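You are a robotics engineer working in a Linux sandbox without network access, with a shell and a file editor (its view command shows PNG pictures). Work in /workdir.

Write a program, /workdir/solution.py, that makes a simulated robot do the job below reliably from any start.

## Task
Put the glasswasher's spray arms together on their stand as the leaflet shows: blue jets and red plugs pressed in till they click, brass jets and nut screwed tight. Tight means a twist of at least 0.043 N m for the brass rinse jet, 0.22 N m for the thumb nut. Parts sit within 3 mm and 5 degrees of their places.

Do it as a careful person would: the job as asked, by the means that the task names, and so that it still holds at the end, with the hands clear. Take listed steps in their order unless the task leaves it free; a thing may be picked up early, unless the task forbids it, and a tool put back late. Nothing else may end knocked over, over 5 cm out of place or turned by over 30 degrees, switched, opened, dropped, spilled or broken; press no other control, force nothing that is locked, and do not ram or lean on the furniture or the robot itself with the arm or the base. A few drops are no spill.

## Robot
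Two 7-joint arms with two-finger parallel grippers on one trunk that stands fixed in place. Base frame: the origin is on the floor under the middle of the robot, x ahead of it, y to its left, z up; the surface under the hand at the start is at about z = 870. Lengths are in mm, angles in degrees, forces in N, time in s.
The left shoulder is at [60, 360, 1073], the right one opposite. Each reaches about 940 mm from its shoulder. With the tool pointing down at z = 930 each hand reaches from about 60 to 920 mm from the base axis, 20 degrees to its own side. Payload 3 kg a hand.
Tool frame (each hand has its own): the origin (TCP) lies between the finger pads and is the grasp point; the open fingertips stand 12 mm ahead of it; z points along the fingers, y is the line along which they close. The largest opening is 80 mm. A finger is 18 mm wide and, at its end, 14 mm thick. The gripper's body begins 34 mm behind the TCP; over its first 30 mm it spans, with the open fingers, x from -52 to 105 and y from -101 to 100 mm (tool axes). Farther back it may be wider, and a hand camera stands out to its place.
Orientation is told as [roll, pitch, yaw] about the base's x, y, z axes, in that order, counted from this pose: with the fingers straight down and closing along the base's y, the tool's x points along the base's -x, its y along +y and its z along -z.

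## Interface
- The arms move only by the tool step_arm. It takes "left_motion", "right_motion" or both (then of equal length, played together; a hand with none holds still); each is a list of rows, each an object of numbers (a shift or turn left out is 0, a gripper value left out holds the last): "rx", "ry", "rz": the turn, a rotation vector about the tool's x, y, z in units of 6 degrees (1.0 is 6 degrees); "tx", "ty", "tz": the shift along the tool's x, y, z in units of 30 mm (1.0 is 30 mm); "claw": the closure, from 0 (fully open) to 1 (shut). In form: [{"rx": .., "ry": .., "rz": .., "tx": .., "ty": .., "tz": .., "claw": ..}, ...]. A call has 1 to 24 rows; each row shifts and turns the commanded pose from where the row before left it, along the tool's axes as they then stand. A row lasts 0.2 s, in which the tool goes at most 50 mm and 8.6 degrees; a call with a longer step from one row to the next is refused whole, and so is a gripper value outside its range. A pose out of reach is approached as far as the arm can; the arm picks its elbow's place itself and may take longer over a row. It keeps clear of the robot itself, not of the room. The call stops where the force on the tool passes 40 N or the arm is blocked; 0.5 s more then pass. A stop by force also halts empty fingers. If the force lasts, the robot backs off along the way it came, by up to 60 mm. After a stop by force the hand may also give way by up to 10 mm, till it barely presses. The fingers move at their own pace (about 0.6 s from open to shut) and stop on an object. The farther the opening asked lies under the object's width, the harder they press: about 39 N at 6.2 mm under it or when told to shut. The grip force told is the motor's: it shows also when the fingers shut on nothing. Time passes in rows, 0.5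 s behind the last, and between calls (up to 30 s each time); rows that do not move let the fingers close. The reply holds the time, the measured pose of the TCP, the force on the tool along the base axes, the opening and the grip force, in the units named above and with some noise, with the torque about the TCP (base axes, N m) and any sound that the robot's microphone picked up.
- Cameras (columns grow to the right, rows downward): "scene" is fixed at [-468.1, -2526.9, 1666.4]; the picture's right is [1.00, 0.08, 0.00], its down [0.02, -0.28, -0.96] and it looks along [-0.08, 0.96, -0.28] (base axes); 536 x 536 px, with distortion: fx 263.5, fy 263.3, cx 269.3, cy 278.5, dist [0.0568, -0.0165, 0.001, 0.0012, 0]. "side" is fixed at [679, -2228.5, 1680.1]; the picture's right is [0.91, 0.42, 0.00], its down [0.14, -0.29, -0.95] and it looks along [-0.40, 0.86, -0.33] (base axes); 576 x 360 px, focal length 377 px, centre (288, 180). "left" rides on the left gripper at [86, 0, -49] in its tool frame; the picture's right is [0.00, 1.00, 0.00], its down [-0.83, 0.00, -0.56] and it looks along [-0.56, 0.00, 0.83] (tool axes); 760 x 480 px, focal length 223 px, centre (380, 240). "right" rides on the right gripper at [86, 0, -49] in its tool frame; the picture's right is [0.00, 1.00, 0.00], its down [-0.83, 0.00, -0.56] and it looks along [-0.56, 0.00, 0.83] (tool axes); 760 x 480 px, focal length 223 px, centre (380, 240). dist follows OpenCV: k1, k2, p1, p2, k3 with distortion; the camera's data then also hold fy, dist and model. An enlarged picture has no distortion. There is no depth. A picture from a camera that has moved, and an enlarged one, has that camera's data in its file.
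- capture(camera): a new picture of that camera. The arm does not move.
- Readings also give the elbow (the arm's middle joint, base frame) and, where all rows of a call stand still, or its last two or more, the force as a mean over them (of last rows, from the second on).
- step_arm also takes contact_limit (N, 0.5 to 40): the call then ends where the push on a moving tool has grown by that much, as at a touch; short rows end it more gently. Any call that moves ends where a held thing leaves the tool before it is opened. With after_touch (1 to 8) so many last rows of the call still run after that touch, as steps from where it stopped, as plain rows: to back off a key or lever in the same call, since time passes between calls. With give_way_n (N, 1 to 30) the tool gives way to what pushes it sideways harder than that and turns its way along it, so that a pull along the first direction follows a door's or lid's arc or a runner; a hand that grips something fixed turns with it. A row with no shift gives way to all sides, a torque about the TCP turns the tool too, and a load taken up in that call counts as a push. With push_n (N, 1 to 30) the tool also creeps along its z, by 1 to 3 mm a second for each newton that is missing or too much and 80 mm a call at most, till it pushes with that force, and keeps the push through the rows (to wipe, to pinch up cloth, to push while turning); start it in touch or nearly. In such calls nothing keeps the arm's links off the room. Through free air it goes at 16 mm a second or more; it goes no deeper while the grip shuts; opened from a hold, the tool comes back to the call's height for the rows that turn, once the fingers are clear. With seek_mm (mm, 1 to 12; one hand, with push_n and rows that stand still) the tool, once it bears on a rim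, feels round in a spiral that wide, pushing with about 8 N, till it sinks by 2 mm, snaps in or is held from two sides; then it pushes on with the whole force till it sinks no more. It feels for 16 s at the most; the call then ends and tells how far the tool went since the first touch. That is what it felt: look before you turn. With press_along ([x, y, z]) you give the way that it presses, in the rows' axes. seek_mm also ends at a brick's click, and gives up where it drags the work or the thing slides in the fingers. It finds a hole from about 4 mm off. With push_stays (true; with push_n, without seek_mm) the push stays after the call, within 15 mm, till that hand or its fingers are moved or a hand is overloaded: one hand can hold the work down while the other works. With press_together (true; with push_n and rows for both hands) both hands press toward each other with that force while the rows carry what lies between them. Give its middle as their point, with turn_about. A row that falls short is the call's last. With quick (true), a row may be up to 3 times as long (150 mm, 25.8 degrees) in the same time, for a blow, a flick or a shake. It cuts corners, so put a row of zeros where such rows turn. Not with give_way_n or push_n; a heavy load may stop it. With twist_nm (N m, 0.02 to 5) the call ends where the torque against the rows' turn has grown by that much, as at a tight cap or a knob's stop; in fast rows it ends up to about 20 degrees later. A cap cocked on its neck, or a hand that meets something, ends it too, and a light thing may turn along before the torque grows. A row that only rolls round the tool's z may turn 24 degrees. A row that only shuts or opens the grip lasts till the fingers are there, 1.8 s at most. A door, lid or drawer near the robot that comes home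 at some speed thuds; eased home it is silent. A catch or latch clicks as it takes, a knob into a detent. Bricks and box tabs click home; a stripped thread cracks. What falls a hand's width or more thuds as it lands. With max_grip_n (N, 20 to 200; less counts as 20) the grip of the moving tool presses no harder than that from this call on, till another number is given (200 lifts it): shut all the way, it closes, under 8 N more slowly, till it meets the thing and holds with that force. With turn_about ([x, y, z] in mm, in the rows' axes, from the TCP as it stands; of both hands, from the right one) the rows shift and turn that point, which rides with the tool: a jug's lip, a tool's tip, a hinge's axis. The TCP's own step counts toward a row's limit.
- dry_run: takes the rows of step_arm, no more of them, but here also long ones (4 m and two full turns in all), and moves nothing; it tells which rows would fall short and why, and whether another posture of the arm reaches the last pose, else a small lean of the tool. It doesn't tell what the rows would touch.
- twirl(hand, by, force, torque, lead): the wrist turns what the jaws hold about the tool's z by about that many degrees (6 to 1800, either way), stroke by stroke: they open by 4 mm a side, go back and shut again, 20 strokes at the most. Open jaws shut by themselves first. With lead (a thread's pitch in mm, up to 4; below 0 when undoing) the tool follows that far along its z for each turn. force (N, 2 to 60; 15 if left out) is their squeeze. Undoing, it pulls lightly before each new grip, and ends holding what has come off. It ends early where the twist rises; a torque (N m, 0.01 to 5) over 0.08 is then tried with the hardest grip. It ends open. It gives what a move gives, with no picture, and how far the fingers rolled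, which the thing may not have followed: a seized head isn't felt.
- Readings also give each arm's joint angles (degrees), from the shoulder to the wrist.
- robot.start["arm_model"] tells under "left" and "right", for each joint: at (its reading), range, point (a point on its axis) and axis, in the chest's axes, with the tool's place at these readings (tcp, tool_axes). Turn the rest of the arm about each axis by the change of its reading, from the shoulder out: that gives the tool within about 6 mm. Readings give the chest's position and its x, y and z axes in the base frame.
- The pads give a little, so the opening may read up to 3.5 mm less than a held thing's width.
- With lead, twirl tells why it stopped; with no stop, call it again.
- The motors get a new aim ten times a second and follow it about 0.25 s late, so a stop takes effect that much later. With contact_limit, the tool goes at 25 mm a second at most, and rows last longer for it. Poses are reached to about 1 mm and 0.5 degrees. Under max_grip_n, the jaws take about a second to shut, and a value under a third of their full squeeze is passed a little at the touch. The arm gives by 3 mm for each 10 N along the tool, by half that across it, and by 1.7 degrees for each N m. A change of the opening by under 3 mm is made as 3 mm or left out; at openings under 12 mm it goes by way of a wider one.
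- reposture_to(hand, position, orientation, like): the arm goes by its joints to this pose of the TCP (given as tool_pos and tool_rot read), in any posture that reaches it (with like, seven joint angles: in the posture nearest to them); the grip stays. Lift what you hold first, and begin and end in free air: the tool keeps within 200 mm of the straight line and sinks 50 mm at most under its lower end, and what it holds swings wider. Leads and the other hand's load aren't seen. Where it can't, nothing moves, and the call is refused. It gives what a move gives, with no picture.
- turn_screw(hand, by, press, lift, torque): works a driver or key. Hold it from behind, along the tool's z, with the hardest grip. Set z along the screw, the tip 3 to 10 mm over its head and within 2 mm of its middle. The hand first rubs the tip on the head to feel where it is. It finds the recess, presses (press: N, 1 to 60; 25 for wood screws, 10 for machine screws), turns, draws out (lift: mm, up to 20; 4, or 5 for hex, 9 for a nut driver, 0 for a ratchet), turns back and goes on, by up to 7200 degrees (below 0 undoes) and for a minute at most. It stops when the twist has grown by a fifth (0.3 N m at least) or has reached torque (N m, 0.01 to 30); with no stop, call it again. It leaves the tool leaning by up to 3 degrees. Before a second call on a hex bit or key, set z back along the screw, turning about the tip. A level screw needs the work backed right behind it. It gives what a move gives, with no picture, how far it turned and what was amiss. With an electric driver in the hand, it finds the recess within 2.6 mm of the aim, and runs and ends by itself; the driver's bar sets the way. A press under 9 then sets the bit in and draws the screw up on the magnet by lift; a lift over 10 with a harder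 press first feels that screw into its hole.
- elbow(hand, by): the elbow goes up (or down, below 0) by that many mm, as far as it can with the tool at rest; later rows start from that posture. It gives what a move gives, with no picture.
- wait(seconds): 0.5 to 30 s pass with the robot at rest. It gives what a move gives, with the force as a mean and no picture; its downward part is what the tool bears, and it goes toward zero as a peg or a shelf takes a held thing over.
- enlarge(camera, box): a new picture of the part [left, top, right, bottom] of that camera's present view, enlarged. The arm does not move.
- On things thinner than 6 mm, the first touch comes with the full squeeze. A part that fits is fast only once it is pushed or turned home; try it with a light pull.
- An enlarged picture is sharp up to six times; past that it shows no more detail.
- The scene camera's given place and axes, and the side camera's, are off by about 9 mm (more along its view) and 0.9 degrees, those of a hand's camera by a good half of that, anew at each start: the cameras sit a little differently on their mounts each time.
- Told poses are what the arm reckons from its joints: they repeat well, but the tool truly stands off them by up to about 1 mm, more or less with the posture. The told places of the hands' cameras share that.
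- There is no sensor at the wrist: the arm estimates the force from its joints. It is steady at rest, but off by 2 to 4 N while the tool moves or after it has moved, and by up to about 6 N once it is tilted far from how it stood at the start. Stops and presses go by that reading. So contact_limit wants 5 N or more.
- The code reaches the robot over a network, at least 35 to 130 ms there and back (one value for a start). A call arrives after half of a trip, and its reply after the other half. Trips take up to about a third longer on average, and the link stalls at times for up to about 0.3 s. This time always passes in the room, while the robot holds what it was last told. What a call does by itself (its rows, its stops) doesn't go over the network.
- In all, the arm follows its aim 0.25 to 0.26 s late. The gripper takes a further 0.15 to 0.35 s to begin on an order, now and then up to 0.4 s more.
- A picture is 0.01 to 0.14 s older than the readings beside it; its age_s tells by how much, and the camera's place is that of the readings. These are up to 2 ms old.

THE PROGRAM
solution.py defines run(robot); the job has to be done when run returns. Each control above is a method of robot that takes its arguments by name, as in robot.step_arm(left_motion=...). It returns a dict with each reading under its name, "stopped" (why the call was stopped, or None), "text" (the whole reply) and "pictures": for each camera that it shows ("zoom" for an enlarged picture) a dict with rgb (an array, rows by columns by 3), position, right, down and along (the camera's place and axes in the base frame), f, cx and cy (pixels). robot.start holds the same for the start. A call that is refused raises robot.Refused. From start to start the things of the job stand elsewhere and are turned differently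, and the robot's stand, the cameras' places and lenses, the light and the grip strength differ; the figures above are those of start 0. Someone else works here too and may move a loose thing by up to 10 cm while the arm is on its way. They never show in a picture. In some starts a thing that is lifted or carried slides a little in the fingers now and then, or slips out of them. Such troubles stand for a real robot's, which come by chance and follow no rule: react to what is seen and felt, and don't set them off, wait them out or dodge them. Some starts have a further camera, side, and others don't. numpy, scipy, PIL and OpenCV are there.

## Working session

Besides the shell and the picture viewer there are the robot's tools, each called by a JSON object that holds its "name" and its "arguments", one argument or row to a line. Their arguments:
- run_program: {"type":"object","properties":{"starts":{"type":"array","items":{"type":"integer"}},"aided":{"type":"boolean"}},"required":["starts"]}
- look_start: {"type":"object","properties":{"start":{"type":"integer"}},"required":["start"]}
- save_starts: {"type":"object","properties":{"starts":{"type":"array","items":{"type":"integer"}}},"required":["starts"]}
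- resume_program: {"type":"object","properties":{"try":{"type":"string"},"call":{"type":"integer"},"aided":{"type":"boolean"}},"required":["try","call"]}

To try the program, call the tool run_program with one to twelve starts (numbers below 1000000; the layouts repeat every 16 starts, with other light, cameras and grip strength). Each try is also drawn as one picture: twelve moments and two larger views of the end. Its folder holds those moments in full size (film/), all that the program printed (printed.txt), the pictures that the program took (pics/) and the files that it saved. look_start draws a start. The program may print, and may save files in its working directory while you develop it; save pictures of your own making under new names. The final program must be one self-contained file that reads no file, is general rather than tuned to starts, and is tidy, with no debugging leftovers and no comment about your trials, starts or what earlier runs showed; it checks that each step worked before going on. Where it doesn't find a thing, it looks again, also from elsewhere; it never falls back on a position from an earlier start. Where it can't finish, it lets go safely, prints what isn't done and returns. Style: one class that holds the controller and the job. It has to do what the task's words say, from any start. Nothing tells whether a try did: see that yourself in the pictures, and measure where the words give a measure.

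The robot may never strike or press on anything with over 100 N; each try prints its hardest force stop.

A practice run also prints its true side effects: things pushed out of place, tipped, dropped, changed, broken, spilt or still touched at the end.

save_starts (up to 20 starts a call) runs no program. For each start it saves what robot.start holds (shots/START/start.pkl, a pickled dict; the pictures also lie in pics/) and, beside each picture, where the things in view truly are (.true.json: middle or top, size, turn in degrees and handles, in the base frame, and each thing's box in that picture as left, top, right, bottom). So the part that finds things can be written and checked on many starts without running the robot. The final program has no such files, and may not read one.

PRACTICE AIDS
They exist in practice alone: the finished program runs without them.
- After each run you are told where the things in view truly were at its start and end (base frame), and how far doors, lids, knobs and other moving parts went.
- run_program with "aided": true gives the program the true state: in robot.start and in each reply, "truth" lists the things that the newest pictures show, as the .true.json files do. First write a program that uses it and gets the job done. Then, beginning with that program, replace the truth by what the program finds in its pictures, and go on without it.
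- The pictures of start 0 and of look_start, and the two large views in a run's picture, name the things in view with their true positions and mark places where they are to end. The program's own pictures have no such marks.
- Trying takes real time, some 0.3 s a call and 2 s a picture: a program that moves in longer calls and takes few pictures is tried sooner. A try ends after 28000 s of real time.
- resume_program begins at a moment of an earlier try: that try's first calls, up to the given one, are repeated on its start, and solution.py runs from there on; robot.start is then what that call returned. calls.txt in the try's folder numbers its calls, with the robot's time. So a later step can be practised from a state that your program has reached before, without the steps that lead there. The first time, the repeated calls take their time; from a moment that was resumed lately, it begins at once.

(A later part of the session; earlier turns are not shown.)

```bash
cd /workdir; sed -n 300,325p src/a_geometry.py; sed -n 1,22p src/b_vision.py; cat src/c_control.py
```

```text
def posture(hand, poses):
    """The arm with its elbow up: its room to the nearest limit, and points on its wrist and forearm."""
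    def across(vectors, axes):
        return unit(vectors - axes * dot(vectors, axes)[..., None])

    frames, shoulder = tool_frame(poses), np.array([60, 360 * SIDES[hand], 1073])
    axis = frames[..., :3, 2]
    flange = frames[..., :3, 3] - 207 * axis
    forearm = unit(flange - shoulder)
    for _ in range(4):
        inward = -across(forearm, axis)
        wrist = flange + 88 * inward
        line, reach = unit(wrist - shoulder), norm(wrist - shoulder, axis=-1)
        bend = np.arccos(np.clip((reach ** 2 + 393 ** 2 - 327 ** 2) / (2 * 393 * reach), -1, 1))[..., None] + 0.21
        forearm = line * np.cos(bend) - across(np.array([0, 0, 1.0]), line) * np.sin(bend)
    hinge, azimuth = np.cross(inward, axis), heading(line)
    joint5 = np.degrees(np.arccos(np.clip(dot(hinge, unit(np.cross(line, [0, 0, 1.0]))), -1, 1)))
    joint6 = np.degrees(np.arctan2(-dot(forearm, inward), dot(forearm, axis)))
    joint7 = np.degrees(np.arctan2(dot(inward, frames[..., :3, 1]), dot(inward, frames[..., :3, 0])))
    nominal = poses[..., 4] - azimuth
    joint7 = SIDES[hand] * (nominal + wrap(joint7 - nominal))
    room = np.min([708 - reach, reach - 270, 115 - joint5, 2 * (joint6 - 10), joint7 + 197, 107 - joint7], 0)
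    centres = ([flange + step * axis for step in (-20, 30, 75)]
               + [wrist + side * hinge - back * forearm for side in (-70, 0, 70) for back in (0, 60)]
               + [wrist - back * forearm for back in (120, 180, 240, 300)])
    return room, np.stack(centres, -2)


# ---------------------------------------------------------------- pictures
# Frames are given in the camera's axes here; view.room and view.tool lead there.

def project(view, points):
    return points[..., :2] / np.maximum(points[..., 2:], 1) * view.focal + view.centre


def back_project(view, pixels, level):
    """The points of the room, at this height, that the pixels show."""
    camera = inv(view.room)
    rays = rotate(camera, np.c_[(pixels - view.centre) / view.focal, np.ones(len(pixels))])
    return camera[:3, 3] + rays * (level - camera[2, 3]) / np.minimum(rays[:, 2:], -0.05)


def sample(image, pixels):
    """The nearest pixels' values; outside the picture, those of its border."""
    column = np.clip(pixels[..., 0] + 0.5, 0, image.shape[1] - 1).astype(int)
    row = np.clip(pixels[..., 1] + 0.5, 0, image.shape[0] - 1).astype(int)
    return image[row, column]



# ---------------------------------------------------------------- the job

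VIEWPOINTS = (20, 215, 0), (-170, 200, 0), (20, 330, -90), (-30, 60, 50), (-20, 0, -90)  # x, y, yaw from the stand
HOVER = 45  # how far over its work a hand waits and looks
EYE_HEIGHT = 60  # how far over a seat the camera must be to judge it
RELEASE = 8  # how far the jaws open to let go
PAD_GIVE = 1.2  # how much less than a held part's width the opening reads
DETOUR = 10  # what a plan's cost rises by if the part has to be put down and gripped anew
PATIENCE = 10  # how many setbacks one part may take
SETBACKS = RuntimeError, ValueError
WORK_HEADING = 90  # how the arms stand while they are filled
MAP_CORNER, MAP_SHAPE = np.array([0, -800]), (1600, 1250)
LINK_UNDERSIDE = np.array([(0, 0, -52)] + [(40 * np.cos(a), 40 * np.sin(a), -36) for a in np.arange(8) * np.pi / 4])


def height(relief, points):
    return sample(relief, points[..., :2] - MAP_CORNER)


def headroom(relief, points):
    return (points[..., 2] - height(relief, points)).min(-1)


def stamp_blocks(relief, blocks, origin):
    for x0, x1, y0, y1, top in blocks:
        (c0, r0), (c1, r1) = np.rint(np.maximum(origin[:2] + [[x0, y0], [x1, y1]] - MAP_CORNER, 0)).astype(int)
        relief[r0:r1 + 1, c0:c1 + 1] = np.maximum(relief[r0:r1 + 1, c0:c1 + 1], origin[2] + top)


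def stamp_points(relief, points):
    column, row = np.clip(np.rint(points[:, :2] - MAP_CORNER), 0, np.array(MAP_SHAPE[::-1]) - 1).astype(int).T
    np.maximum.at(relief, (row, column), points[:, 2].astype(np.float32))


def spread_jaws(points, opening):
    """The hand's points in the tool's axes at these openings."""
    return points[:, :3] + points[:, 3:] * [0, 0.5, 0] * np.asarray(opening)[..., None, None]


def motion_rows(frames):
    """The rows of step_arm that lead from each frame to the next."""
    steps = inv(frames[:-1]) @ frames[1:]
    values = np.c_[steps[:, :3, 3] / 30, Rotation.from_matrix(steps[:, :3, :3]).as_rotvec(degrees=True) / 6]
    return [dict(zip(('tx', 'ty', 'tz', 'rx', 'ry', 'rz'), row)) for row in values.tolist()]


def side_of(y):
    return 'left' if y > 0 else 'right'


def cheapest(plans):
    return min((plan for plan in plans if plan and plan.cost < np.inf), key=lambda plan: plan.cost, default=None)


def centre_of(part):
    solid = part.kind.lathes[0]
    return position(part) + part.frame[:3, 2] * (solid.top + solid.bottom) / 2


def purchase(part, poses):
    """How well the pads would cover a part's band from these poses: 0 to 1."""
    low, high = part.kind.band
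    band = position(part) + span(low, high, (high - low) / 10)[:, None] * part.frame[:3, 2]
    x, _, z = np.moveaxis(carry(inv(tool_frame(poses)), band), -1, 0)
    inside = np.min([PAD_HALF_WIDTH - abs(x), z - PAD_TOP, PAD_TIP - z], 0)
    return np.minimum(np.clip(inside / min(2.5, (high - low) / 4), 0, 1).mean(-1) * max((high - low) / 13, 1), 1)


def upright_pitch(held):
    """The pitch of the hand at which the part that it holds stands upright."""
    return np.degrees(np.arctan2(held.frame[0, 2], -held.frame[2, 2]))


def gripped(grip):
    """The part as a grip will hold it, centred and squared by the jaws."""
    part = changed(grip.part, frame=inv(tool_frame(grip.pose)) @ grip.part.frame)
    axis, centre = part.frame[:3, 2], centre_of(part)
    turn = np.degrees(np.cross(axis, unit(axis * ([0, 1, 0] if abs(axis[1]) > 0.7 else [1, 0, 1]))))
    flip = 180 * (part.kind.stances is EITHER_END_UP and axis[2] > 0)
    frame = rigid(*centre * [1, 0, 1], ry=flip) @ rigid(0, 0, 0, *turn) @ rigid(*-centre) @ part.frame
    return changed(part, model=part.kind, frame=frame, hand=grip.hand, width=grip.width, square=grip.square,
                   socket=None, misses=0)


class Job:
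    """Controls the robot and does the job. A step that goes wrong raises one of SETBACKS."""

    def __init__(self, robot):
        self.robot = robot
        self.readings = dict(robot.start)
        self.yaws = {hand: robot.start[hand + '_tool_rot'][2] for hand in SIDES}
        self.mounts = {hand: CAMERA_MOUNT for hand in SIDES}  # how the cameras sit on the hands
        self.offsets = {hand: np.zeros(3) for hand in SIDES}  # what brings the two arms' readings together
        self.whites = {hand: np.median(robot.start['pictures'][hand]['rgb'], (0, 1)) * 0.6 for hand in SIDES}
        self.bench = self.stand = self.leaflet = self.map = None
        self.calibrated = self.finished = False
        self.parts = []  # on the bench or on the stand
        self.held = None  # the part in the jaws
        self.pending = None  # the part that is in its place, but not yet found to be home
        self.lifted = []  # the kinds of the parts that have been picked up, and so may have fallen
        self.done = []  # the kinds of the parts that are home
        self.dead_ends = []  # poses at which something went wrong
        self.phantoms = []  # places at which a closer look showed no part

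    # ------------------------------------------------------------ controls and readings

    def command(self, name, **arguments):
        try:
            reply = getattr(self.robot, name)(**arguments)
        except self.robot.Refused as refusal:
            raise RuntimeError(f'{name} was refused: {refusal}') from refusal
        self.readings.update(reply)
        return reply

    def pose(self, hand):
        _, pitch, yaw = self.readings[hand + '_tool_rot']
        return np.r_[self.readings[hand + '_tool_pos'] + self.offsets[hand], pitch,
                     self.yaws[hand] + wrap(yaw - self.yaws[hand])]

    def tool(self, hand):
        return tool_frame(self.pose(hand)) @ rigid(rx=-self.readings[hand + '_tool_rot'][0])

    def camera(self, hand):
        return self.tool(hand) @ self.mounts[hand]

    def opening(self, hand):
        return self.readings[hand + '_gripper_width']

    def joints(self, hand):
        return self.readings[hand + '_joint angles']

    def set_jaws(self, hand, opening):
        self.command('step_arm', **{hand + '_motion': [{'claw': float(np.clip(1 - opening / FULL_OPENING, 0, 1))}]})

    def glide(self, hand, *stops, step=40.0, **limits):
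        """Move in straight lines through the stops. Gives the last reply, which may tell of a stop."""
        poses = [self.pose(hand)]
        for stop in stops:
            change = stop - poses[-1]
            count = int(max(norm(change[:3]) / step, norm(change[3:]) / 8)) + 1
            poses += list(np.linspace(poses[-1], stop, count + 1)[1:])
        last = norm((poses[-1] - poses[-2])[:3])
        if last > 8:
            poses.insert(-1, poses[-1] + (poses[-2] - poses[-1]) * 3 / last)
        rows = motion_rows(np.array([self.tool(hand), *tool_frame(poses[1:])]))
        for first in range(0, len(rows), 24):
            reply = self.command('step_arm', **{hand + '_motion': rows[first:first + 24]}, **limits)
            yaws = np.array(poses[first:first + 25])[:, 4]
            self.yaws[hand] = yaws[abs(wrap(yaws - self.readings[hand + '_tool_rot'][2])).argmin()]
            if reply['stopped']:
                break
        return reply

    def move(self, hand, *stops, **options):
        """Glide, and make sure that the hand got there."""
        stopped = self.glide(hand, *stops, **options)['stopped']
        if stopped or norm(self.pose(hand) - stops[-1]) > 4:
            self.dead_ends.append(stops[-1])
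            raise RuntimeError(f'the {hand} hand did not get through: {stopped or "out of reach"}')

    # ------------------------------------------------------------ the height map

    def furniture(self):
        """The heights of what loose parts may rest on."""
        relief = np.full(MAP_SHAPE, self.bench[2] + TABLE_TOP, np.float32)
        stamp_blocks(relief, BOARD, self.stand)
        stamp_points(relief, STAND.surface + self.stand)
        return relief

    def chart(self, target=None):
        """Draw up the heights of everything but the part to be gripped, with margins of three widths."""
        relief = self.furniture()
        ground = cv2.erode(relief, np.ones((3, 3)))
        tops = ground.copy()
        stamp_blocks(relief, PINS, self.stand)
        stamp_blocks(relief, KEEP_OUT, self.bench)
        low, high = self.leaflet.model.blocks[0]
        stamp_points(relief, carry(self.leaflet.frame, grid([0], span(low[1], high[1], 0.7),
                                                            span(0, high[2], 1.3)).T))
        for part in self.parts:
            points = part.model.surface
            if part is target:
                points = points[norm(points[:, :2], axis=1) > part.kind.radius + 0.5]
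            for heights in (relief, tops)[:1 + part.fitted]:
                stamp_points(heights, carry(part.frame, points))
        close, near, wide = (cv2.dilate(relief, np.ones((size, size))) for size in (3, 11, 29))
        self.map = Record(ground=ground, tops=tops, close=close, near=near, wide=wide)

    def finger_room(self, poses, opening):
        return headroom(self.map.close, carry(tool_frame(poses), spread_jaws(FINGERS, opening))) - 0.7

    def hand_room(self, poses, opening):
        return headroom(self.map.near, carry(tool_frame(poses), spread_jaws(HAND, opening))) - 3

    def arm_room(self, hand, poses):
        """The room to the arm's limits; below zero also where the wrist or forearm would touch."""
        room, centres = posture(hand, poses)
        points = (centres[..., None, :] + LINK_UNDERSIDE).reshape(*room.shape, -1, 3)
        return np.minimum(room, 5 * (headroom(self.map.wide, points) - 3))

    def in_view(self, poses, target, hover):
        """Tell whether the camera, that much over these poses, has a free line to the target."""
        cameras = (tool_frame(poses) @ CAMERA_MOUNT)[:, :3, 3] + [0, 0, hover]
        line = target + unit(cameras - target)[:, None] * span(24, 100, 4)[:, None]
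        return headroom(self.map.close, line) > 0

    def shortfall(self, poses, *openings):
        """How much higher these poses must be for the hand to touch nothing at any of the openings."""
        rooms = [self.finger_room(poses, opening) for opening in openings]
        return -np.min([*rooms, self.hand_room(poses, openings[-1])], 0)

    def rate(self, hand, poses, hover):
        """The poses with their yaw wound to suit this arm, and what speaks against each.

        That is little room for the arm, there or that much higher, reaching across, or an earlier failure.
        """
        side = SIDES[hand]
        easy = heading(poses[:, :2] - [60, 360 * side]) - 45 * side
        poses = np.c_[poses[:, :4], easy + wrap(poses[:, 4] - easy)]
        room = np.minimum(self.arm_room(hand, poses), self.arm_room(hand, raised(poses, hover)))
        cost = (0.25 * np.maximum(30 - room, 0) + 0.01 * np.maximum(-side * poses[:, 1], 0)
                + 0.01 * abs(poses[:, 4] - easy - 30 * side) + 0.03 * abs(poses[:, 3]))
        failures = sum(norm((poses - pose) * [1, 1, 0, 2, 1], axis=1) < 25 for pose in self.dead_ends)
        return poses, np.where((room > 0) & (failures < 4), cost + 15 * failures, np.inf)

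    # ------------------------------------------------------------ paths

    def path(self, hand, stops, relief):
        """Poses that take the wrist straight from stop to stop and the hand over the relief, or None."""
        poses = [stops[0]]
        for ends in map(np.array, zip(stops, stops[1:])):
            change, axes = ends[1] - ends[0], tool_frame(ends)[:, :3, 2]
            count = 4 * (int(max(norm(change[:2]) / 36, norm(change[3:]) / 7.5)) + 1) + 1
            leg = np.linspace(*ends, count)
            leg[:, :2] += 207 * (tool_frame(leg)[:, :3, 2] - np.linspace(*axes, count))[:, :2]
            poses += list(leg[1:])
        poses = np.array(poses)
        points = [spread_jaws(np.vstack([FINGERS[::3], HAND]), self.opening(hand))]
        if self.held and self.held.hand == hand:
            points.append(carry(self.held.frame, thin(self.held.model.surface, 600)))
        links = (posture(hand, poses)[1][:, :, None] + LINK_UNDERSIDE).reshape(len(poses), -1, 3)
        needed = poses[:, 2] - np.minimum(headroom(relief, carry(tool_frame(poses), np.vstack(points))) - 14,
                                          headroom(self.map.wide, links) - 3)
        needed[[0, -1]] = np.maximum(needed[[0, -1]], poses[[0, -1], 2])
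        levels = np.array([needed[max(i - 3, 0):i + 4].max() for i in range(0, len(poses), 4)])
        for _ in range(300):
            levels[1:-1] = np.maximum(levels[1:-1], (levels[:-2] + levels[2:]) / 2)
        poses = np.c_[poses[::4, :2], levels, poses[::4, 3:]]
        if levels.max() > self.bench[2] + 380 or self.arm_room(hand, poses).min() < min(
                self.arm_room(hand, stops[0]), 0) - 8:
            return None
        return np.array([poses[0], *poses, poses[-1], stops[-1]])

    def find_path(self, hand, goal):
        """The direct path or a detour nearer the shoulder that the arm can follow, with a wide berth if possible."""
        def drawn_in(pose):
            inward = unit([60, 360 * SIDES[hand]] - pose[:2])
            return pose + np.r_[90 * inward, 0, 0, 0]

        start = self.pose(hand)
        upright = (drawn_in(start) + drawn_in(goal)) / 2 * [1, 1, 1, 0, 1]
        detours = ([], [upright], [drawn_in(start)], [drawn_in(goal)], [drawn_in(start), drawn_in(goal)],
                   [drawn_in(start), upright, drawn_in(goal)])
        for relief, detour in product((self.map.wide, self.map.near), detours):
            path = self.path(hand, [start, *detour, goal], relief)
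            if path is not None:
                rows = motion_rows(np.array([self.tool(hand), *tool_frame(thin(path[1:], 24))]))
                if not any('fall short' in key for key in self.command('dry_run', **{hand + '_motion': rows})):
                    return path
        return None

    def rest_pose(self, hand):
        return np.array([380, 430 * SIDES[hand], self.bench[2] + 290, 0, 0])

    def travel(self, hand, goal):
        """Take a hand to a pose over the bench, with the other one out of the way."""
        for other in SIDES:
            if other != hand:
                self.rest(other)
        path = self.find_path(hand, goal)
        if path is None and abs(self.joints(hand)[2]) + abs(self.joints(hand)[4]) > 90:
            self.unwind(hand)
            path = self.find_path(hand, goal)
        if path is None:
            self.dead_ends.append(goal)
            raise RuntimeError(f'no free path for the {hand} hand')
        self.move(hand, *path)
        if abs(self.joints(hand)[2]) > 40:
            self.command('elbow', hand=hand, by=200)

    def rest(self, hand):
        """Park a hand beside the work, with its arm in a plain posture."""
        goal = self.rest_pose(hand)
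        if norm(self.pose(hand) - goal) > 10:
            path = self.find_path(hand, goal)
            if path is None or self.glide(hand, *path)['stopped'] or abs(self.joints(hand)[2]) > 50:
                self.unwind(hand)

    def unwind(self, hand):
        """Rise clear of the work and go by the joints to the rest pose, in the posture of the start."""
        goal = self.rest_pose(hand)
        self.glide(hand, raised(self.pose(hand), max(goal[2] - 40 - self.pose(hand)[2], 0)))
        self.command('reposture_to', hand=hand, position=goal[:3].tolist(), orientation=[0, 0, 0],
                     like=list(self.robot.start[hand + '_joint angles']))
        self.yaws[hand] = 0
```

```bash
cd /workdir; cat src/d_look.py src/e_survey.py
```

```text
    # ------------------------------------------------------------ taking pictures

    def view(self, hand, picture):
        """A picture made ready for fitting, with the frames of the room and the tool in its camera's axes.

        The jets and plugs that are home lose their colour, so that they are not taken for loose ones.
        """
        rgb = picture['rgb'].astype(np.float32)
        hsv = cv2.cvtColor(cv2.GaussianBlur(rgb + 1, (0, 0), 1) / np.float32(self.whites[hand]), cv2.COLOR_RGB2HSV)
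        hsv[..., 0] = (hsv[..., 0] + 30) % 360
        view = Record(hand=hand, told=self.tool(hand), room=inv(self.camera(hand)), tool=inv(self.mounts[hand]),
                      opening=self.opening(hand), focal=picture['f'],
                      centre=np.array([picture['cx'], picture['cy']]) - 0.5,
                      soft=cv2.GaussianBlur(16 * np.sqrt(rgb), (0, 0), 0.8), hsv=hsv, fields={}, masks={})
        for part in self.parts:
            for head in part.model.lathes[len(part.kind.lathes):]:
                points = carry(view.room @ part.frame, head.rims[:, :3] * [1.1, 1.1, 1] + head.at)
                if points[:, 2].min() > 10:
                    cv2.fillConvexPoly(hsv, cv2.convexHull(project(view, points).astype(np.int32)), (0, 0, 1))
        return view

    def photograph(self, hand, *regions):
        """An enlarged view that just takes in the regions, each a centre and its reach along x, y and z."""
        corners = np.vstack([centre + grid(*[(-1, 1)] * 3).T * reach for centre, reach in regions])
        whole = self.robot.start['pictures'][hand]
        size = np.array(whole['rgb'].shape[1::-1])
        lens = Record(focal=whole['f'], centre=np.array([whole['cx'], whole['cy']]))
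        pixels = np.clip(project(lens, carry(inv(self.camera(hand)), corners)), 0, size)
        half = np.clip((np.ptp(pixels, axis=0) / size).max(), 1 / 6, 1) * size / 2
        centre = np.clip((pixels.min(0) + pixels.max(0)) / 2, half, size - half)
        box = np.rint(np.r_[centre - half, centre + half]).astype(int).tolist()
        return self.view(hand, self.command('enlarge', camera=hand, box=box)['pictures']['zoom'])

    def scenery(self, view, *left_out):
        """What may hide things in a view, as bodies in the camera's axes."""
        things = [part for part in self.parts if not any(part is other for other in left_out)]
        if self.stand is not None and not any(other is STAND for other in left_out):
            things.append(body(STAND, rigid(*self.stand)))
        bodies = [body(jaws(view.opening)[0], view.tool)] + [body(t.model, view.room @ t.frame) for t in things]
        if self.held and self.held.hand == view.hand and not any(other is self.held for other in left_out):
            bodies.append(body(self.held.model, view.tool @ self.held.frame))
        return bodies

    # ------------------------------------------------------------ finding the stand and calibrating

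    def sight_stand(self, view):
        return sighting(view, STAND, lambda at: view.room @ rigid(*at), self.scenery(view, STAND))

    def spot_stand(self, view, level):
        """Seek the stand's blue foot anywhere in a view. Gives the quality of the match and the place."""
        seen = self.sight_stand(view)
        places = grid(span(350, 950, 5), span(-500, 500, 5), [level])
        foot = circles([(55, 17), (40, 17)], 25)[:, :3]
        share = sample(colour_mask(view, STAND), project(view, carry(seen.place(places), foot))).mean(1)
        guess = places[:, share >= share.max() - 0.05].mean(1)
        guess = best_of(seen, guess, guess[:, None] + grid(around(24, 2), around(24, 2), [0]), 3)
        place = fit([seen], guess, (5, 5, 0.05))
        return share.max() * quality(seen, place), place

    def find_stand(self):
        """Find the stand roughly, in the pictures of the start or else from other directions."""
        level = 870 - TABLE_TOP
        views = [self.view(hand, self.robot.start['pictures'][hand]) for hand in SIDES]
        for turn in (25, -50, 0):
            score, place = max((self.spot_stand(view, level) for view in views), key=lambda found: found[0])
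            if score > 0.15:
                self.bench, self.stand = place, place
                self.leaflet = self.leaflet_at(185, 0, -330, 420)
                return
            for hand in SIDES:
                self.move(hand, self.pose(hand) + [-40, 0, 20, 0, turn * SIDES[hand]])
            views = [self.view(hand, self.command('capture', camera=hand)['pictures'][hand]) for hand in SIDES]
        raise RuntimeError('the stand is not to be seen')

    def calibrate(self):
        """Find how the cameras sit on the hands, from the finger pads and two views each of the stand."""
        pads, stands, sheets = [], [], []
        for hand, side in SIDES.items():
            self.set_jaws(hand, FULL_OPENING)
            for stop in ([-40, 70 * side, 195, -28, -35 * side], [-40, 200 * side, 250, 0, 10 * side]):
                self.travel(hand, np.r_[self.stand, 0, 0] + stop)
                stands.append(self.photograph(hand, (self.stand + [0, 0, 10], (72, 72, 12)),
                                              (self.stand + [0, 0, 125], (12, 12, 12))))
                if stop[3]:
                    sheets.append(self.photograph(hand, (self.stand + [270, 0, 70], (30, 330, 70))))
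            pads.append(self.photograph(hand, (self.pose(hand)[:3], (15, 62, 15))))
        self.solve_mounts(pads, stands)
        for view in sheets:
            view.room = inv(view.told @ self.mounts[view.hand])
        self.measure_leaflet(sheets)

    def solve_mounts(self, pads, stands):
        """Fit both mounts, the stand's place and a small error in each told pose to the views."""
        mount = {'left': slice(0, 6), 'right': slice(6, 12)}
        guess = np.r_[np.zeros(12), self.stand, np.zeros(3 + 3 * len(stands))]
        spread = np.r_[[4, 4, 4, 0.6, 0.6, 0.6] * 2, 20, 20, 0.5, [0.7] * 3, [0.3] * 3 * len(stands)]

        def mount_of(hand, values):
            return CAMERA_MOUNT @ rigid(*values[mount[hand]])

        def pad_sighting(view):
            return sighting(view, jaws(FULL_OPENING)[1], lambda v: inv(mount_of(view.hand, v)), [])

        def stand_sighting(view, error):
            def place(v):
                told = rigid(*(SIDES[view.hand] * v[15:18] - v[error:error + 3])) @ view.told
                return inv(told @ mount_of(view.hand, v)) @ rigid(*v[12:15])

            return sighting(view, STAND, place, self.scenery(view, STAND))

        def search(seen, values, first, offsets, tolerance):
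            trials = np.tile(values[:, None], offsets.shape[1])
            trials[first:first + 3] += offsets
            return best_of(seen, values, trials, tolerance)

        values, sightings = guess, []
        for view in pads:
            sightings.append(pad_sighting(view))
            values = search(sightings[-1], values, mount[view.hand].start, grid(*[around(12, 1)] * 3), 0.7)
        for error, view in zip(range(18, len(guess), 3), stands):
            sightings.append(stand_sighting(view, error))
            values = search(sightings[-1], values, error, grid(around(18, 1.5), around(18, 1.5), around(8, 2)), 1.5)
        values = fit(sightings, guess, spread, values, windows=(7, 7, 5, 3.5, 2.5))
        if min(quality(seen, values) for seen in sightings) < 0.25:
            raise RuntimeError('the cameras could not be calibrated')
        self.mounts = {hand: mount_of(hand, values) for hand in SIDES}
        self.offsets = {hand: side * values[15:18] for hand, side in SIDES.items()}
        self.bench = self.stand = values[12:15]

    def leaflet_at(self, foot, turn, right, left):
        frame = rigid(*self.bench) @ rigid(foot, 0, TABLE_TOP, rz=turn) @ rigid(ry=LEAFLET_LEAN)
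        length = LEAFLET_HEIGHT / np.cos(np.radians(LEAFLET_LEAN))
        return body(model(blocks=[((0, right, 0), (3, left, length))]), frame)

    def measure_leaflet(self, views):
        """Find the leaning plane on which two views show the same print, and the sheet's right edge."""
        greys = [view.soft.mean(2) for view in views]

        def prints(foot, turn, across, up):
            points = carry(self.leaflet_at(foot, turn, 0, 0).frame, grid([0], across, up).T)
            return [sample(grey, project(view, carry(view.room, points))).reshape(len(across), -1)
                    for view, grey in zip(views, greys)]

        def match(foot, turn):
            a, b = (patch - cv2.blur(patch, (5, 5)) for patch in prints(foot, turn, across, span(12, 125, 3)))
            return (2 * a * b).sum(1) / (a * a + b * b + 10).sum(1)

        across = span(-330, 330, 3)
        foot, turn = max(grid(span(170, 290, 2), around(4, 1)).T, key=lambda trial: match(*trial).mean())
        gain = np.r_[0, np.cumsum(match(foot, turn) - 0.25)]
        right, left = np.unravel_index(np.triu(gain - gain[:, None]).argmax(), (len(gain),) * 2)
        if left - right > 80:
            border = across[right] + span(-12, 40, 0.5)
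            brightness = prints(foot, turn, border, span(12, 40, 1))[-1].mean(1)
            self.leaflet = self.leaflet_at(foot - 2, turn, border[(brightness[6:] - brightness[:-6]).argmax()] + 1, 420)
        self.chart()

    # ------------------------------------------------------------ finding the loose parts

    def on_bench(self, points):
        """Tell which points lie over the part of the bench that is free to work on."""
        return (abs(points - self.bench - [-45, -20, 40]) < [295, 460, 100]).all(-1)

    def likely_places(self, view, kind):
        """Points just over the board at which a view may show a part of this kind."""
        pixels = grid(np.arange(0, view.hsv.shape[1], 4), np.arange(0, view.hsv.shape[0], 4)).T
        points = back_project(view, pixels, self.bench[2] + max(np.mean(kind.band), 8))
        inside = self.on_bench(points)
        if not inside.any():
            return []
        pixels, points = pixels[inside], points[inside]
        scale = scale_at(view, rigid(*np.median(points, 0)))
        if kind.vivid:
            mask = colour_mask(view, kind).astype(np.float32)
            inner, outer = (cv2.GaussianBlur(mask, (0, 0), size * kind.radius * scale) for size in (0.5, 1.2))
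            scores = 2 * sample(inner - outer, pixels)
        else:
            frames = view.room @ rigid(*(points - [0, 0, np.mean(kind.band)]).T)
            scores = agreement(view, crown(kind, 40, slice(1)), frames, 1.5 * scale) - 0.15
        places = []
        while scores.max() > 0.3 and len(places) < kind.count + 4:
            places.append(points[scores.argmax()])
            scores[norm(points - places[-1], axis=1) < 1.4 * kind.radius] = 0
        return places

    def resting_places(self, view, kind, point):
        """Where a part that shows at this point may rest: on the furniture, or nearer by on a mounted arm."""
        rise = np.array([0, 0, max(np.mean(kind.band), 7 * kind.vivid)])
        places, pixel = [point + self.drop(view, point[None] - rise)], project(view, carry(view.room, point[None]))
        for arm in ARMS if kind.vivid else ():
            place = back_project(view, pixel, self.stand[2] + arm.seat + arm.lathes[1].top + rise[2])[0]
            if arm in self.done and place[2] - height(self.map.near, place) < rise[2] + 9:
                places.append(place)
        return places

    def ground(self, points):
        """The heights of what may bear these points. The mounted arms count only for what is up there."""
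        return height(self.map.tops if points[..., 2].mean() > self.bench[2] + 55 else self.map.ground, points)

    def drop(self, view, points):
        """The shortest shift along the line of sight that rests the points on what is under them."""
        steps = around(45, 0.25)
        shifts = steps[:, None] * unit(points.mean(0) - inv(view.room)[:3, 3])
        gaps = (points[:, 2] + shifts[:, 2:] - self.ground(points + shifts[:, None])).min(1)
        lands = (gaps[:-1] >= 0) & (gaps[1:] < 0)
        return shifts[np.argmin(abs(steps[:-1]) + 100 * (gaps[:-1] > 1) + 1000 * ~lands)] * lands.any()

    def plausibility(self, part):
        """How likely a part is to rest like this where it is."""
        ground = self.ground(middle(part) + (part.kind.radius + 4) * grid(*[(-1, 0, 1)] * 2, [0]).T)
        if askew(part):
            return 0.85 if np.ptp(ground) > 3 else 0.65
        if part.kind.stem and tilt(part.frame) < 45:
            return 1.2 if ground[4] > self.bench[2] + 5 else 0.6
        return 0.8 if tilt(part.frame) > 135 else 1

    def locate(self, view, kind, point, others, reach, *hunches):
        """The stance and place in which a part of this kind, with its middle near the point, fits a view best."""
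        def refined(guess):
            lean = 15 if askew(guess) else 0.05
            nudges = grid(around(2.5, 0.5), around(2.5, 0.5), [0], around(lean, 7), around(lean, 7), [0])
            part = refit(view, view.room, guess, others, (3, 3, 4, lean, lean, 15), nudges, 0.5)
            return changed(part, score=likeness(view, part, others) * self.plausibility(part))

        guesses = [guess for stances in kind.stances for guess in first_guesses(view, kind, stances, point, reach)]
        best = surest(map(refined, [*guesses, *hunches]))
        if kind in ARMS and kind in self.lifted:
            return surest([self.settle(view, best), propped(view, best, others)])
        if kind.nozzle or 60 < tilt(best.frame) < 120:
            end_for_end = best.frame @ rigid(z=kind.lathes[0].top + kind.lathes[0].bottom, ry=180)
            best = surest([best, refined(changed(best, model=kind, frame=end_for_end))])
        return self.settle(view, best)

    def settle(self, view, part):
        """Shift a part along the line of sight till it hangs in a holder by its head, or else rests on something."""
        for shape in (head_of(part.kind), part.kind)[int(tilt(part.frame) > 5):]:
            points = carry(part.frame, thin(shape.surface, 1500))
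            if not askew(part) and points[:, 2].min() < self.bench[2] + 55:
                points = np.array([[*middle(part)[:2], points[:, 2].min()]])
            frame = rigid(*self.drop(view, points)) @ part.frame
            if abs(frame[2, 3] - self.bench[2] - HOLDER_TOP) < 1.5:
                break
        return changed(part, model=shape, frame=frame)

    def spot_parts(self, view):
        """All that looks like a loose part in a view."""
        others = self.scenery(view, *self.loose()) + [body(self.leaflet.model, view.room @ self.leaflet.frame)]
        found = []
        for kind in LEAFLET_ORDER:
            for point in self.likely_places(view, kind) if self.to_find(kind) else []:
                part = surest(self.locate(view, kind, place, others, 0.65 * kind.radius if kind.vivid else 3)
                              for place in self.resting_places(view, kind, point)
                              if in_sight(view, carry(view.room, place[None]), others)[0])
                if part and self.on_bench(middle(part)):
                    doubts = sum(norm(middle(part) - place) < 10 for place in self.phantoms)
                    found.append(changed(part, score=part.score * 0.7 ** doubts))
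        return found

    def loose(self, kind=None):
        return [part for part in self.parts if not part.fitted and (kind is None or part.kind is kind)]

    def mounted(self, kind):
        return next(part for part in self.parts if part.fitted and part.kind is kind)

    def to_find(self, kind):
        """How many parts of this kind should lie loose on the bench."""
        return kind.count - self.done.count(kind) - sum(bool(part) and part.kind is kind
                                                        for part in (self.held, self.pending))

    def replace(self, old, *new):
        self.parts = [part for part in self.parts if part is not old] + list(new)
        self.chart()

    def keep_best(self, found):
        """Of the finds, keep the best ones that there are parts for and that do not overlap."""
        def clash(a, b):
            return any(norm((middle(b) + b.frame[:3, 0] * solid.at[0] - middle(a)) * [1, 1, 0.5])
                       < 0.75 * (a.kind.radius + solid.radius) for solid in b.model.lathes)

        self.parts = [part for part in self.parts if part.fitted]
        for part in sorted(found, key=lambda part: -part.score / part.kind.least - (part.kind in ARMS)):
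            if (part.score > part.kind.least and len(self.loose(part.kind)) < self.to_find(part.kind)
                    and not any(clash(part, other) or clash(other, part) for other in self.parts)):
                self.parts.append(part)
        self.chart()

    def scan(self, hand):
        """Take stock of the bench under a hand. What was known of it ranks under what it shows now."""
        under = rigid(*self.camera(hand)[:2, 3], self.bench[2] + 8, rz=self.pose(hand)[4])
        found = []
        for centre in carry(under, grid((30, 240), (-120, 120), [0]).T):
            view = self.photograph(hand, (centre, (125, 125, 0)))
            others = self.scenery(view, *self.loose())
            for part in self.loose():
                if in_sight(view, carry(view.room, middle(part)[None]), others)[0]:
                    part.score = min(part.score, 1.2 * part.kind.least)
            found += self.spot_parts(view)
        self.keep_best(self.loose() + found)

    def survey(self, kinds, hands=tuple(SIDES)):
        """Scan the bench, from one viewpoint after another, till all parts of these kinds are found."""
        for x, y, yaw in VIEWPOINTS:
            for hand in hands:
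                goal = np.r_[self.bench + [x, y * SIDES[hand], 262], 0, yaw * SIDES[hand]]
                if self.arm_room(hand, goal) > 0:
                    self.travel(hand, goal)
                    self.scan(hand)
                if all(len(self.loose(kind)) == self.to_find(kind) for kind in kinds):
                    return
        self.phantoms.clear()
```

```bash
cd /workdir; cat src/f_plan.py src/g_close.py
```

```text
    # ------------------------------------------------------------ planning grips and where to let go

    def grips(self, part, hands):
        """The ways to take hold of a part. The square ones hold it by its round face."""
        axis, solid = part.frame[:3, 2], part.kind.lathes[0]
        ahead = heading(axis if abs(axis[2]) < 0.995 else part.frame[:3, 0])
        yaw, pitch, along, gap = grid(ahead + np.arange(0, 360, 10), span(-25, 55, 5), around(10.5, 1.5), (5, 2.2))
        skew = np.arcsin(np.minimum(abs(rigid(rz=yaw)[:, :3, 1] @ axis), 1))
        square = skew < np.radians(11)
        keep = np.isin(along, (-3, 0, 3)) | square & (abs(axis[2]) < 0.8)
        yaw, pitch, along, gap, skew, square = (values[keep] for values in (yaw, pitch, along, gap, skew, square))
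        r, z = abs(solid.profile - [0, (solid.top + solid.bottom) / 2]).T
        opening = 2 * (np.outer(np.cos(skew), r) + np.outer(np.sin(skew), z)).max(1) + 2 * gap
        width = np.where(skew > np.pi / 4, solid.top - solid.bottom, 2 * solid.radius)
        poses = np.c_[centre_of(part) + along[:, None] * rigid(rz=yaw)[:, :3, 0], pitch, yaw]

        self.chart(part)
        if part.kind in ARMS and self.pinned(part):
            return []
        poses[:, 2] += np.maximum(self.shortfall(poses, width, opening), -10)
        lifts = np.array([0, 1, 2.5, 5, 8, 12])
        hold = np.array([purchase(part, raised(poses, lift)) for lift in lifts])
        margin = headroom(self.map.near, carry(tool_frame(poses), spread_jaws(FINGERS, opening))) + lifts[:, None]
        costs = np.where(hold > 0.38, 12 * (1 - hold) ** 2, np.inf) + 0.5 * np.clip(2.5 - margin, 0, 4)
        poses[:, 2] += lifts[costs.argmin(0)]
        cost = (costs.min(0) + np.interp(np.degrees(skew), (0, 10, 45, 90), (0, 3.5, 9, 2.5)) + 1.5 * (gap < 5)
                + 0.1 * abs(along) + np.where(self.in_view(poses, middle(part), HOVER), 0, np.inf))
        index, found = np.flatnonzero(cost < np.inf), []
        for hand in hands if len(index) else ():
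            found += [Record(part=part, hand=hand, pose=pose, width=width[i], opening=opening[i], square=square[i],
                             cost=cost[i] + drawback)
                      for i, pose, drawback in zip(index, *self.rate(hand, poses[index], HOVER)) if drawback < np.inf]
        return found

    def pinned(self, part):
        """Tell whether a loose arm reaches under the mounted one, which it would hook if it were lifted."""
        points = carry(part.frame, part.model.surface)
        return (height(self.map.tops, points) > np.maximum(points[:, 2] + 25, self.stand[2] + 50)).any()

    def seat(self, kind, socket):
        """The frame of a part that is home, on the spindle or in the socket that far along its arm."""
        return (self.mounted(kind.arm).frame if socket else rigid(*self.stand)) @ rigid(socket, 0, kind.seat)

    def free_sockets(self, kind):
        """The sockets that may be filled next, or else 0 for the spindle.

        The wide arm is filled from the hub outward. The narrow one would tip unless it is kept in balance.
        """
        if kind.arm not in self.done:
            return [0]
        filled, sides = self.mounted(kind.arm).filled, (1, -1)
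        if kind.arm is NARROW_ARM:
            inner, outer = kind.radii
            sides = np.sign(filled[:1]) if filled else sides
            rows = [np.multiply((inner, -outer, outer, -inner), side) for side in sides]
        else:
            rows = [np.multiply(kind.radii, side) for side in sides]
        return [socket for row in rows for socket in row[~np.isin(row, filled)][:1]]

    def lowered(self, held, points, pitch, yaws):
        """The poses that put a held part's origin on the points, raised where the hand needs it, and by how much."""
        poses = np.c_[np.broadcast_to(points, (len(yaws), 3)), np.full(len(yaws), pitch), yaws]
        poses[:, :3] -= rotate(tool_frame(poses), position(held)[None])[:, 0]
        lack = np.maximum(self.shortfall(poses, held.width, held.width + RELEASE), 0)
        poses[:, 2] += lack
        return poses, lack

    def placing(self, held, leeway=0):
        """The best way to set a held part upright on its seat, or None."""
        kind, pitch, slack, found = held.kind, upright_pitch(held), held.kind.slack + leeway, []
        stance = tool_frame([0, 0, 0, pitch, 0])
        overhang = carry(stance, position(held)[None])[0, 2] - carry(stance, FINGERS[:, :3])[:, 2].min()
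        if abs(pitch) > 60 or not held.square or overhang > kind.proud + slack:
            return None
        turns = np.arange(0, 360, 10)
        yaws = turns + WORK_HEADING - heading((stance @ held.frame)[:3, 0])
        for socket in self.free_sockets(kind):
            poses, lack = self.lowered(held, self.seat(kind, socket)[:3, 3] + [0, 0, kind.proud - 1], pitch, yaws)
            poses, cost = self.rate(held.hand, poses, HOVER)
            cost += np.where(lack < slack + 1, 3 * lack / (slack + 1), np.inf) + 0.25 * max(-40 - pitch, 0)
            if kind.arm:
                cost += 0.02 * abs(socket) + 0.3 * np.maximum(12 - self.hand_room(poses, held.width), 0)
            elif kind in ARMS:
                cost += 0.4 * abs(wrap(turns, 180))
            found.append(Record(pose=poses[cost.argmin()], lack=lack[cost.argmin()], socket=socket, cost=cost.min()))
        return cheapest(found)

    def staging(self, held):
        """The best way to put a held part down on the free table, ready for a better grip, or None."""
        upright, by_ends = upright_pitch(held), abs(held.frame[1, 2]) > 0.7
        lying = int(by_ends or held.kind.stem > 0 or not -28 < upright < 58)
        level = 0 if by_ends else wrap(upright + 72, 180) + 18 if lying else upright
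        pitch = np.clip(level, -20, 55) if lying else level
        table, surface = self.bench[2] + TABLE_TOP, thin(held.kind.surface, 200)
        stance, settled = (tool_frame([0, 0, 0, angle, 0]) @ held.frame for angle in (pitch, level))
        x, y, yaws = grid((-165, -220, -275), around(280, 70), np.arange(0, 360, 15))
        points = np.c_[self.bench[:2] + np.c_[x, y], np.full(len(x), table - rotate(stance, surface)[:, 2].min())]
        needed = np.vstack([rotate(stance, surface), circles([(25, 0), (50, 0)], 20)[:, :3]])
        free = height(self.map.wide, points[:, None] + rotate(rigid(rz=yaws), needed)).max(1) < table + 1
        poses, lack = self.lowered(held, points, pitch, yaws)
        poses, cost = self.rate(held.hand, poses, HOVER)
        cost += np.where(free & (lack < 12), np.maximum(lack - 3, 0), np.inf) + 0.2 * abs(pitch - level) - 0.01 * x
        regrips = np.c_[points[:, :2], np.full((len(x), 2), (table + 16, 45 * lying)),
                        yaws + heading(settled[:3, 2 * lying])]
        takers = {side_of(self.seat(held.kind, socket)[1, 3] - self.stand[1] * bool(socket))
                  for socket in self.free_sockets(held.kind)}
        cost += np.min([self.rate(hand, regrips, HOVER)[1] for hand in takers], 0)
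        cost += 10 * (self.hand_room(regrips, held.width) < 0)
        best = cost.argmin()
        frame = rigid(rz=yaws[best]) @ settled
        frame[:3, 3] = *points[best, :2], table - rotate(frame, surface)[:, 2].min()
        return cheapest([Record(pose=poses[best], frame=frame, cost=cost[best])])

    def choose_grip(self, parts, onwards, hands=tuple(SIDES), near=None):
        """The best grip on one of the parts, counting in what is to follow it: a placing or a staging."""
        grips = [grip for part in parts for grip in self.grips(part, hands)]
        if near is not None:
            grips = [changed(grip, cost=grip.cost + 0.15 * norm((grip.pose - near)[3:])) for grip in grips]
        self.chart()
        best = None
        for onward in onwards:
            known = {}
            for grip in sorted(grips, key=lambda grip: grip.cost):
                cost = grip.cost + (DETOUR * (1 + grip.part.stagings) if onward == self.staging else 0)
                if best and cost + 3 > best.cost or onward == self.placing and not grip.square:
                    continue
                held = gripped(grip)
                key = grip.hand, *np.rint(np.r_[position(held) / 1.5, 8 * held.frame[:3, 2 * (held.kind not in ARMS)]])
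                if key not in known:
                    known[key] = onward(held)
                if known[key]:
                    best = cheapest([best, changed(grip, cost=cost + known[key].cost, onwards=onwards)])
        return best

    def station(self, part):
        """The best hand, and its pose with the fingers straight down, for work on a part in its place."""
        poses = np.array([[*position(part) + [0, 0, PAD_TIP + part.kind.band[1]], 0, yaw] for yaw in range(0, 360, 10)])
        lack = np.maximum(-self.hand_room(raised(poses, -10), 2 * part.kind.radius), 0)
        plans = []
        for hand in SIDES:
            wound, cost = self.rate(hand, poses, HOVER)
            cost += 0.5 * lack + 8 * ~self.in_view(wound, middle(part), HOVER) + 3 * (hand != part.hand)
            plans.append(Record(hand=hand, pose=wound[cost.argmin()], cost=cost.min()))
        return cheapest(plans)

    def swing(self, kind, turn):
        """The best hand and arc for turning a mounted arm, with the fingers astride its bar, or None."""
        if kind not in self.done:
            return None
        arm, plans, parts = self.mounted(kind), [], self.parts
        self.replace(arm)
        level, width = kind.seat + kind.blocks[0, 1, 2] + 2.5, 2 * kind.blocks[0, 1, 1]
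        for angle in {turn, turn - 180 * np.sign(turn) * (abs(turn) > 60)}:
            turns = np.linspace(0, angle + kind.lag * np.sign(angle), int(abs(angle) / 4) + 2)
            for end, flip in grid((0, 180), (0, 180)).T:
                ways = rigid(rz=heading(arm.frame[:3, 0]) + end + turns)[:, :3, 0]
                poses = np.c_[self.stand + [0, 0, level] + kind.lever * ways, 0 * turns, heading(ways) + flip]
                for hand in SIDES if self.shortfall(poses, width, width + 10).max() < 0 else ():
                    wound, cost = self.rate(hand, poses, 0)
                    plans.append(Record(arm=arm, hand=hand, arc=wound, width=width, cost=cost.max() + 0.02 * abs(angle)
                                        + np.where(np.ptp(wound[:, 4]) > 180, np.inf, 0)))
        self.parts = parts
        self.chart()
        return cheapest(plans)

    def hindrance(self, part, turn):
        """What the best grip on a loose part will cost when its time comes, with the arms about at this heading."""
        earlier, parts = LEAFLET_ORDER[:LEAFLET_ORDER.index(part.kind)], self.parts
        self.parts = [other for other in parts if other.kind not in earlier] + [
            Record(model=kind, frame=rigid(*self.stand + [0, 0, kind.seat + 14], rz=turn + drift), fitted=True)
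            for kind in ARMS if kind in earlier for drift in (-4, 4)]
        cost = min((grip.cost for grip in self.grips(part, SIDES)), default=np.inf)
        self.parts = parts
        self.chart()
        return cost

    def in_the_way(self):
        """The small parts that are hard to grip with the arms on the stand, at their heading for the work."""
        return [part for part in self.loose() if part.kind not in (RING, *ARMS)
                and middle(part)[0] > self.stand[0] - 120 and self.hindrance(part, WORK_HEADING) > 10]

    # ------------------------------------------------------------ looking closely

    def look_at_loose(self, hand, part):
        """Find a loose part anew from close by."""
        kind = part.kind
        view = self.photograph(hand, (middle(part), np.full(3, 60 if kind in ARMS else kind.radius + 8)))
        others = self.scenery(view, part)
        if kind in ARMS:
            trials = grid(around(8, 1), around(8, 1), [0], [0], [0], around(3, 1))
            found = refit(view, view.room, part, others, (3, 3, 0.5, 0.05, 0.05, 3), trials, 1)
            if kind in self.lifted:
                found = surest([found, propped(view, found, others)])
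        else:
            found = changed(self.locate(view, kind, middle(part), others, 9, part), stagings=part.stagings)
        if found.score < 0.8 * kind.least:
            self.phantoms.append(middle(part))
            self.replace(part)
            raise RuntimeError(f'the {kind.name} is not where it was')
        self.replace(part, found)
        return found

    def look_at_held(self):
        """Measure how the part sits between the fingers, more widely if it has slid. Tells whether it shows."""
        held = self.held
        for margin in (6, 13, 6):
            centre = carry(self.tool(held.hand), middle(held)[None])[0]
            view = self.photograph(held.hand, (centre, np.full(3, held.kind.radius + margin)))
            trials = grid(around(margin, 0.7), [0], around(margin, 0.7), [0], around(2 * margin + 8, 5), [0])
            found = track(view, view.tool, held, self.scenery(view, held), (3, 0.3, 3, 2, 6, 2), trials, 0.6)
            slide = norm(middle(found) - middle(held))
            if found.score > 0.3:
                held.frame = found.frame
                if slide < 3.5 and found.score > 0.45 * held.kind.vivid:
                    break
        return found.score > 0.3

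    def look_at_spindle(self, view):
        """The frame of the stand as a view shows it."""
        trials = grid(around(3, 0.5), around(3, 0.5), [0], [0], [0], [0])
        found = refit(view, view.room, body(STAND, rigid(*self.stand)), self.scenery(view, STAND, self.pending),
                      (2, 2, 0.3, 0.2, 0.2, 0.01), trials, 0.7)
        if found.score < 0.2:
            raise RuntimeError('the stand is not where it was')
        return found.frame

    def fit_arm(self, view, arm, reach):
        """A mounted arm as a view shows it: spun by up to reach, and rocked on the spindle."""
        level = changed(arm, frame=rigid(*self.stand + [0, 0, arm.kind.seat], rz=heading(arm.frame[:3, 0])))
        spin, rock = grid(around(reach, 0.5), around(4, 1))
        trials = trials_for(level, level.frame @ rigid(rz=spin) @ rigid(ry=rock))
        return track(view, view.room, level, self.scenery(view, arm), (0.7, 0.7, 0.5, 2, 2, reach), trials, 1)

    def look_at_arm(self, view, arm, reach):
        found = self.fit_arm(view, arm, reach)
        if found.score < 0.3:
            raise RuntimeError(f'the {arm.kind.name} is not as it was')
        arm.frame = found.frame

    def glance_at_arm(self):
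        """The arm for the held jet, as the idle hand's camera shows it."""
        arm, idle = self.mounted(self.held.kind.arm), side_of(-SIDES[self.held.hand])
        return self.fit_arm(self.photograph(idle, (position(arm) + [0, 0, 12], (150, 150, 15))), arm, 60)

    def socket_slipped(self, before):
        """Tell whether the touch of the held jet has spun its arm away, since an earlier glance."""
        after = self.glance_at_arm()
        spin = wrap(heading(after.frame[:3, 0]) - heading(before.frame[:3, 0]))
        return min(before.score, after.score) > 0.3 and abs(np.radians(spin) * self.held.socket) > 3

    def look_at_seat(self, hand, kind, socket):
        """Take a picture of a seat. Gives the view and the seat's frame as it shows there."""
        if socket:
            view = self.photograph(hand, (self.seat(kind, socket)[:3, 3], (32, 32, 15)),
                                   (self.seat(kind, socket / 2)[:3, 3], (14, 14, 5)))
            self.look_at_arm(view, self.mounted(kind.arm), 8)
            return view, self.seat(kind, socket)
        view = self.photograph(hand, (self.stand + [0, 0, 15], (50, 50, 0)), (self.stand + [0, 0, 120], (25, 25, 20)))
        return view, self.look_at_spindle(view) @ rigid(z=kind.seat)

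    def measure_gap(self):
        """Find the part that was put in its place. Gives how far it stands over its seat."""
        part, kind = self.pending, self.pending.kind
        view, seat = self.look_at_seat(part.hand, kind, part.socket)
        guess = changed(part, frame=seat @ rigid(rz=heading(part.frame[:3, 0]) * (kind in ARMS)))
        trials = grid([0], [0], span(-1, kind.proud + kind.slack + 6, 0.3), [0], [0], around(8 * (kind in ARMS), 1))
        found = refit(view, view.room, guess, self.scenery(view, part), (0.3, 0.3, 9, 3, 3, 5), trials, 0.5)
        if found.score < (0.45 if kind.vivid else 0.22):
            raise RuntimeError(f'the {kind.name} does not show in its place')
        part.frame = found.frame
        return (inv(seat) @ found.frame)[2, 3]

    def inspect(self):
        """Look down on the stand, and measure anew where it is and how its arms stand."""
        hand = side_of(self.stand[1])
        self.travel(hand, np.r_[self.stand + [-30, 70 * SIDES[hand], 250], 0, 0])
        view = self.photograph(hand, (self.stand + [0, 0, 70], (150, 150, 50)))
        trials = grid(around(40, 1.5), around(40, 1.5), [0], [0], [0], [0])
        found = track(view, view.room, body(STAND, rigid(*self.stand)), self.scenery(view, STAND),
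                      (5, 5, 0.05, 0.01, 0.01, 0.01), trials, 2)
        if found.score > 0.3 and norm(position(found) - self.stand) > 2.5:
            self.stand = position(found)
        for kind in ARMS[::-1]:
            if kind in self.done:
                self.look_at_arm(view, self.mounted(kind), 90)
        self.chart()
```

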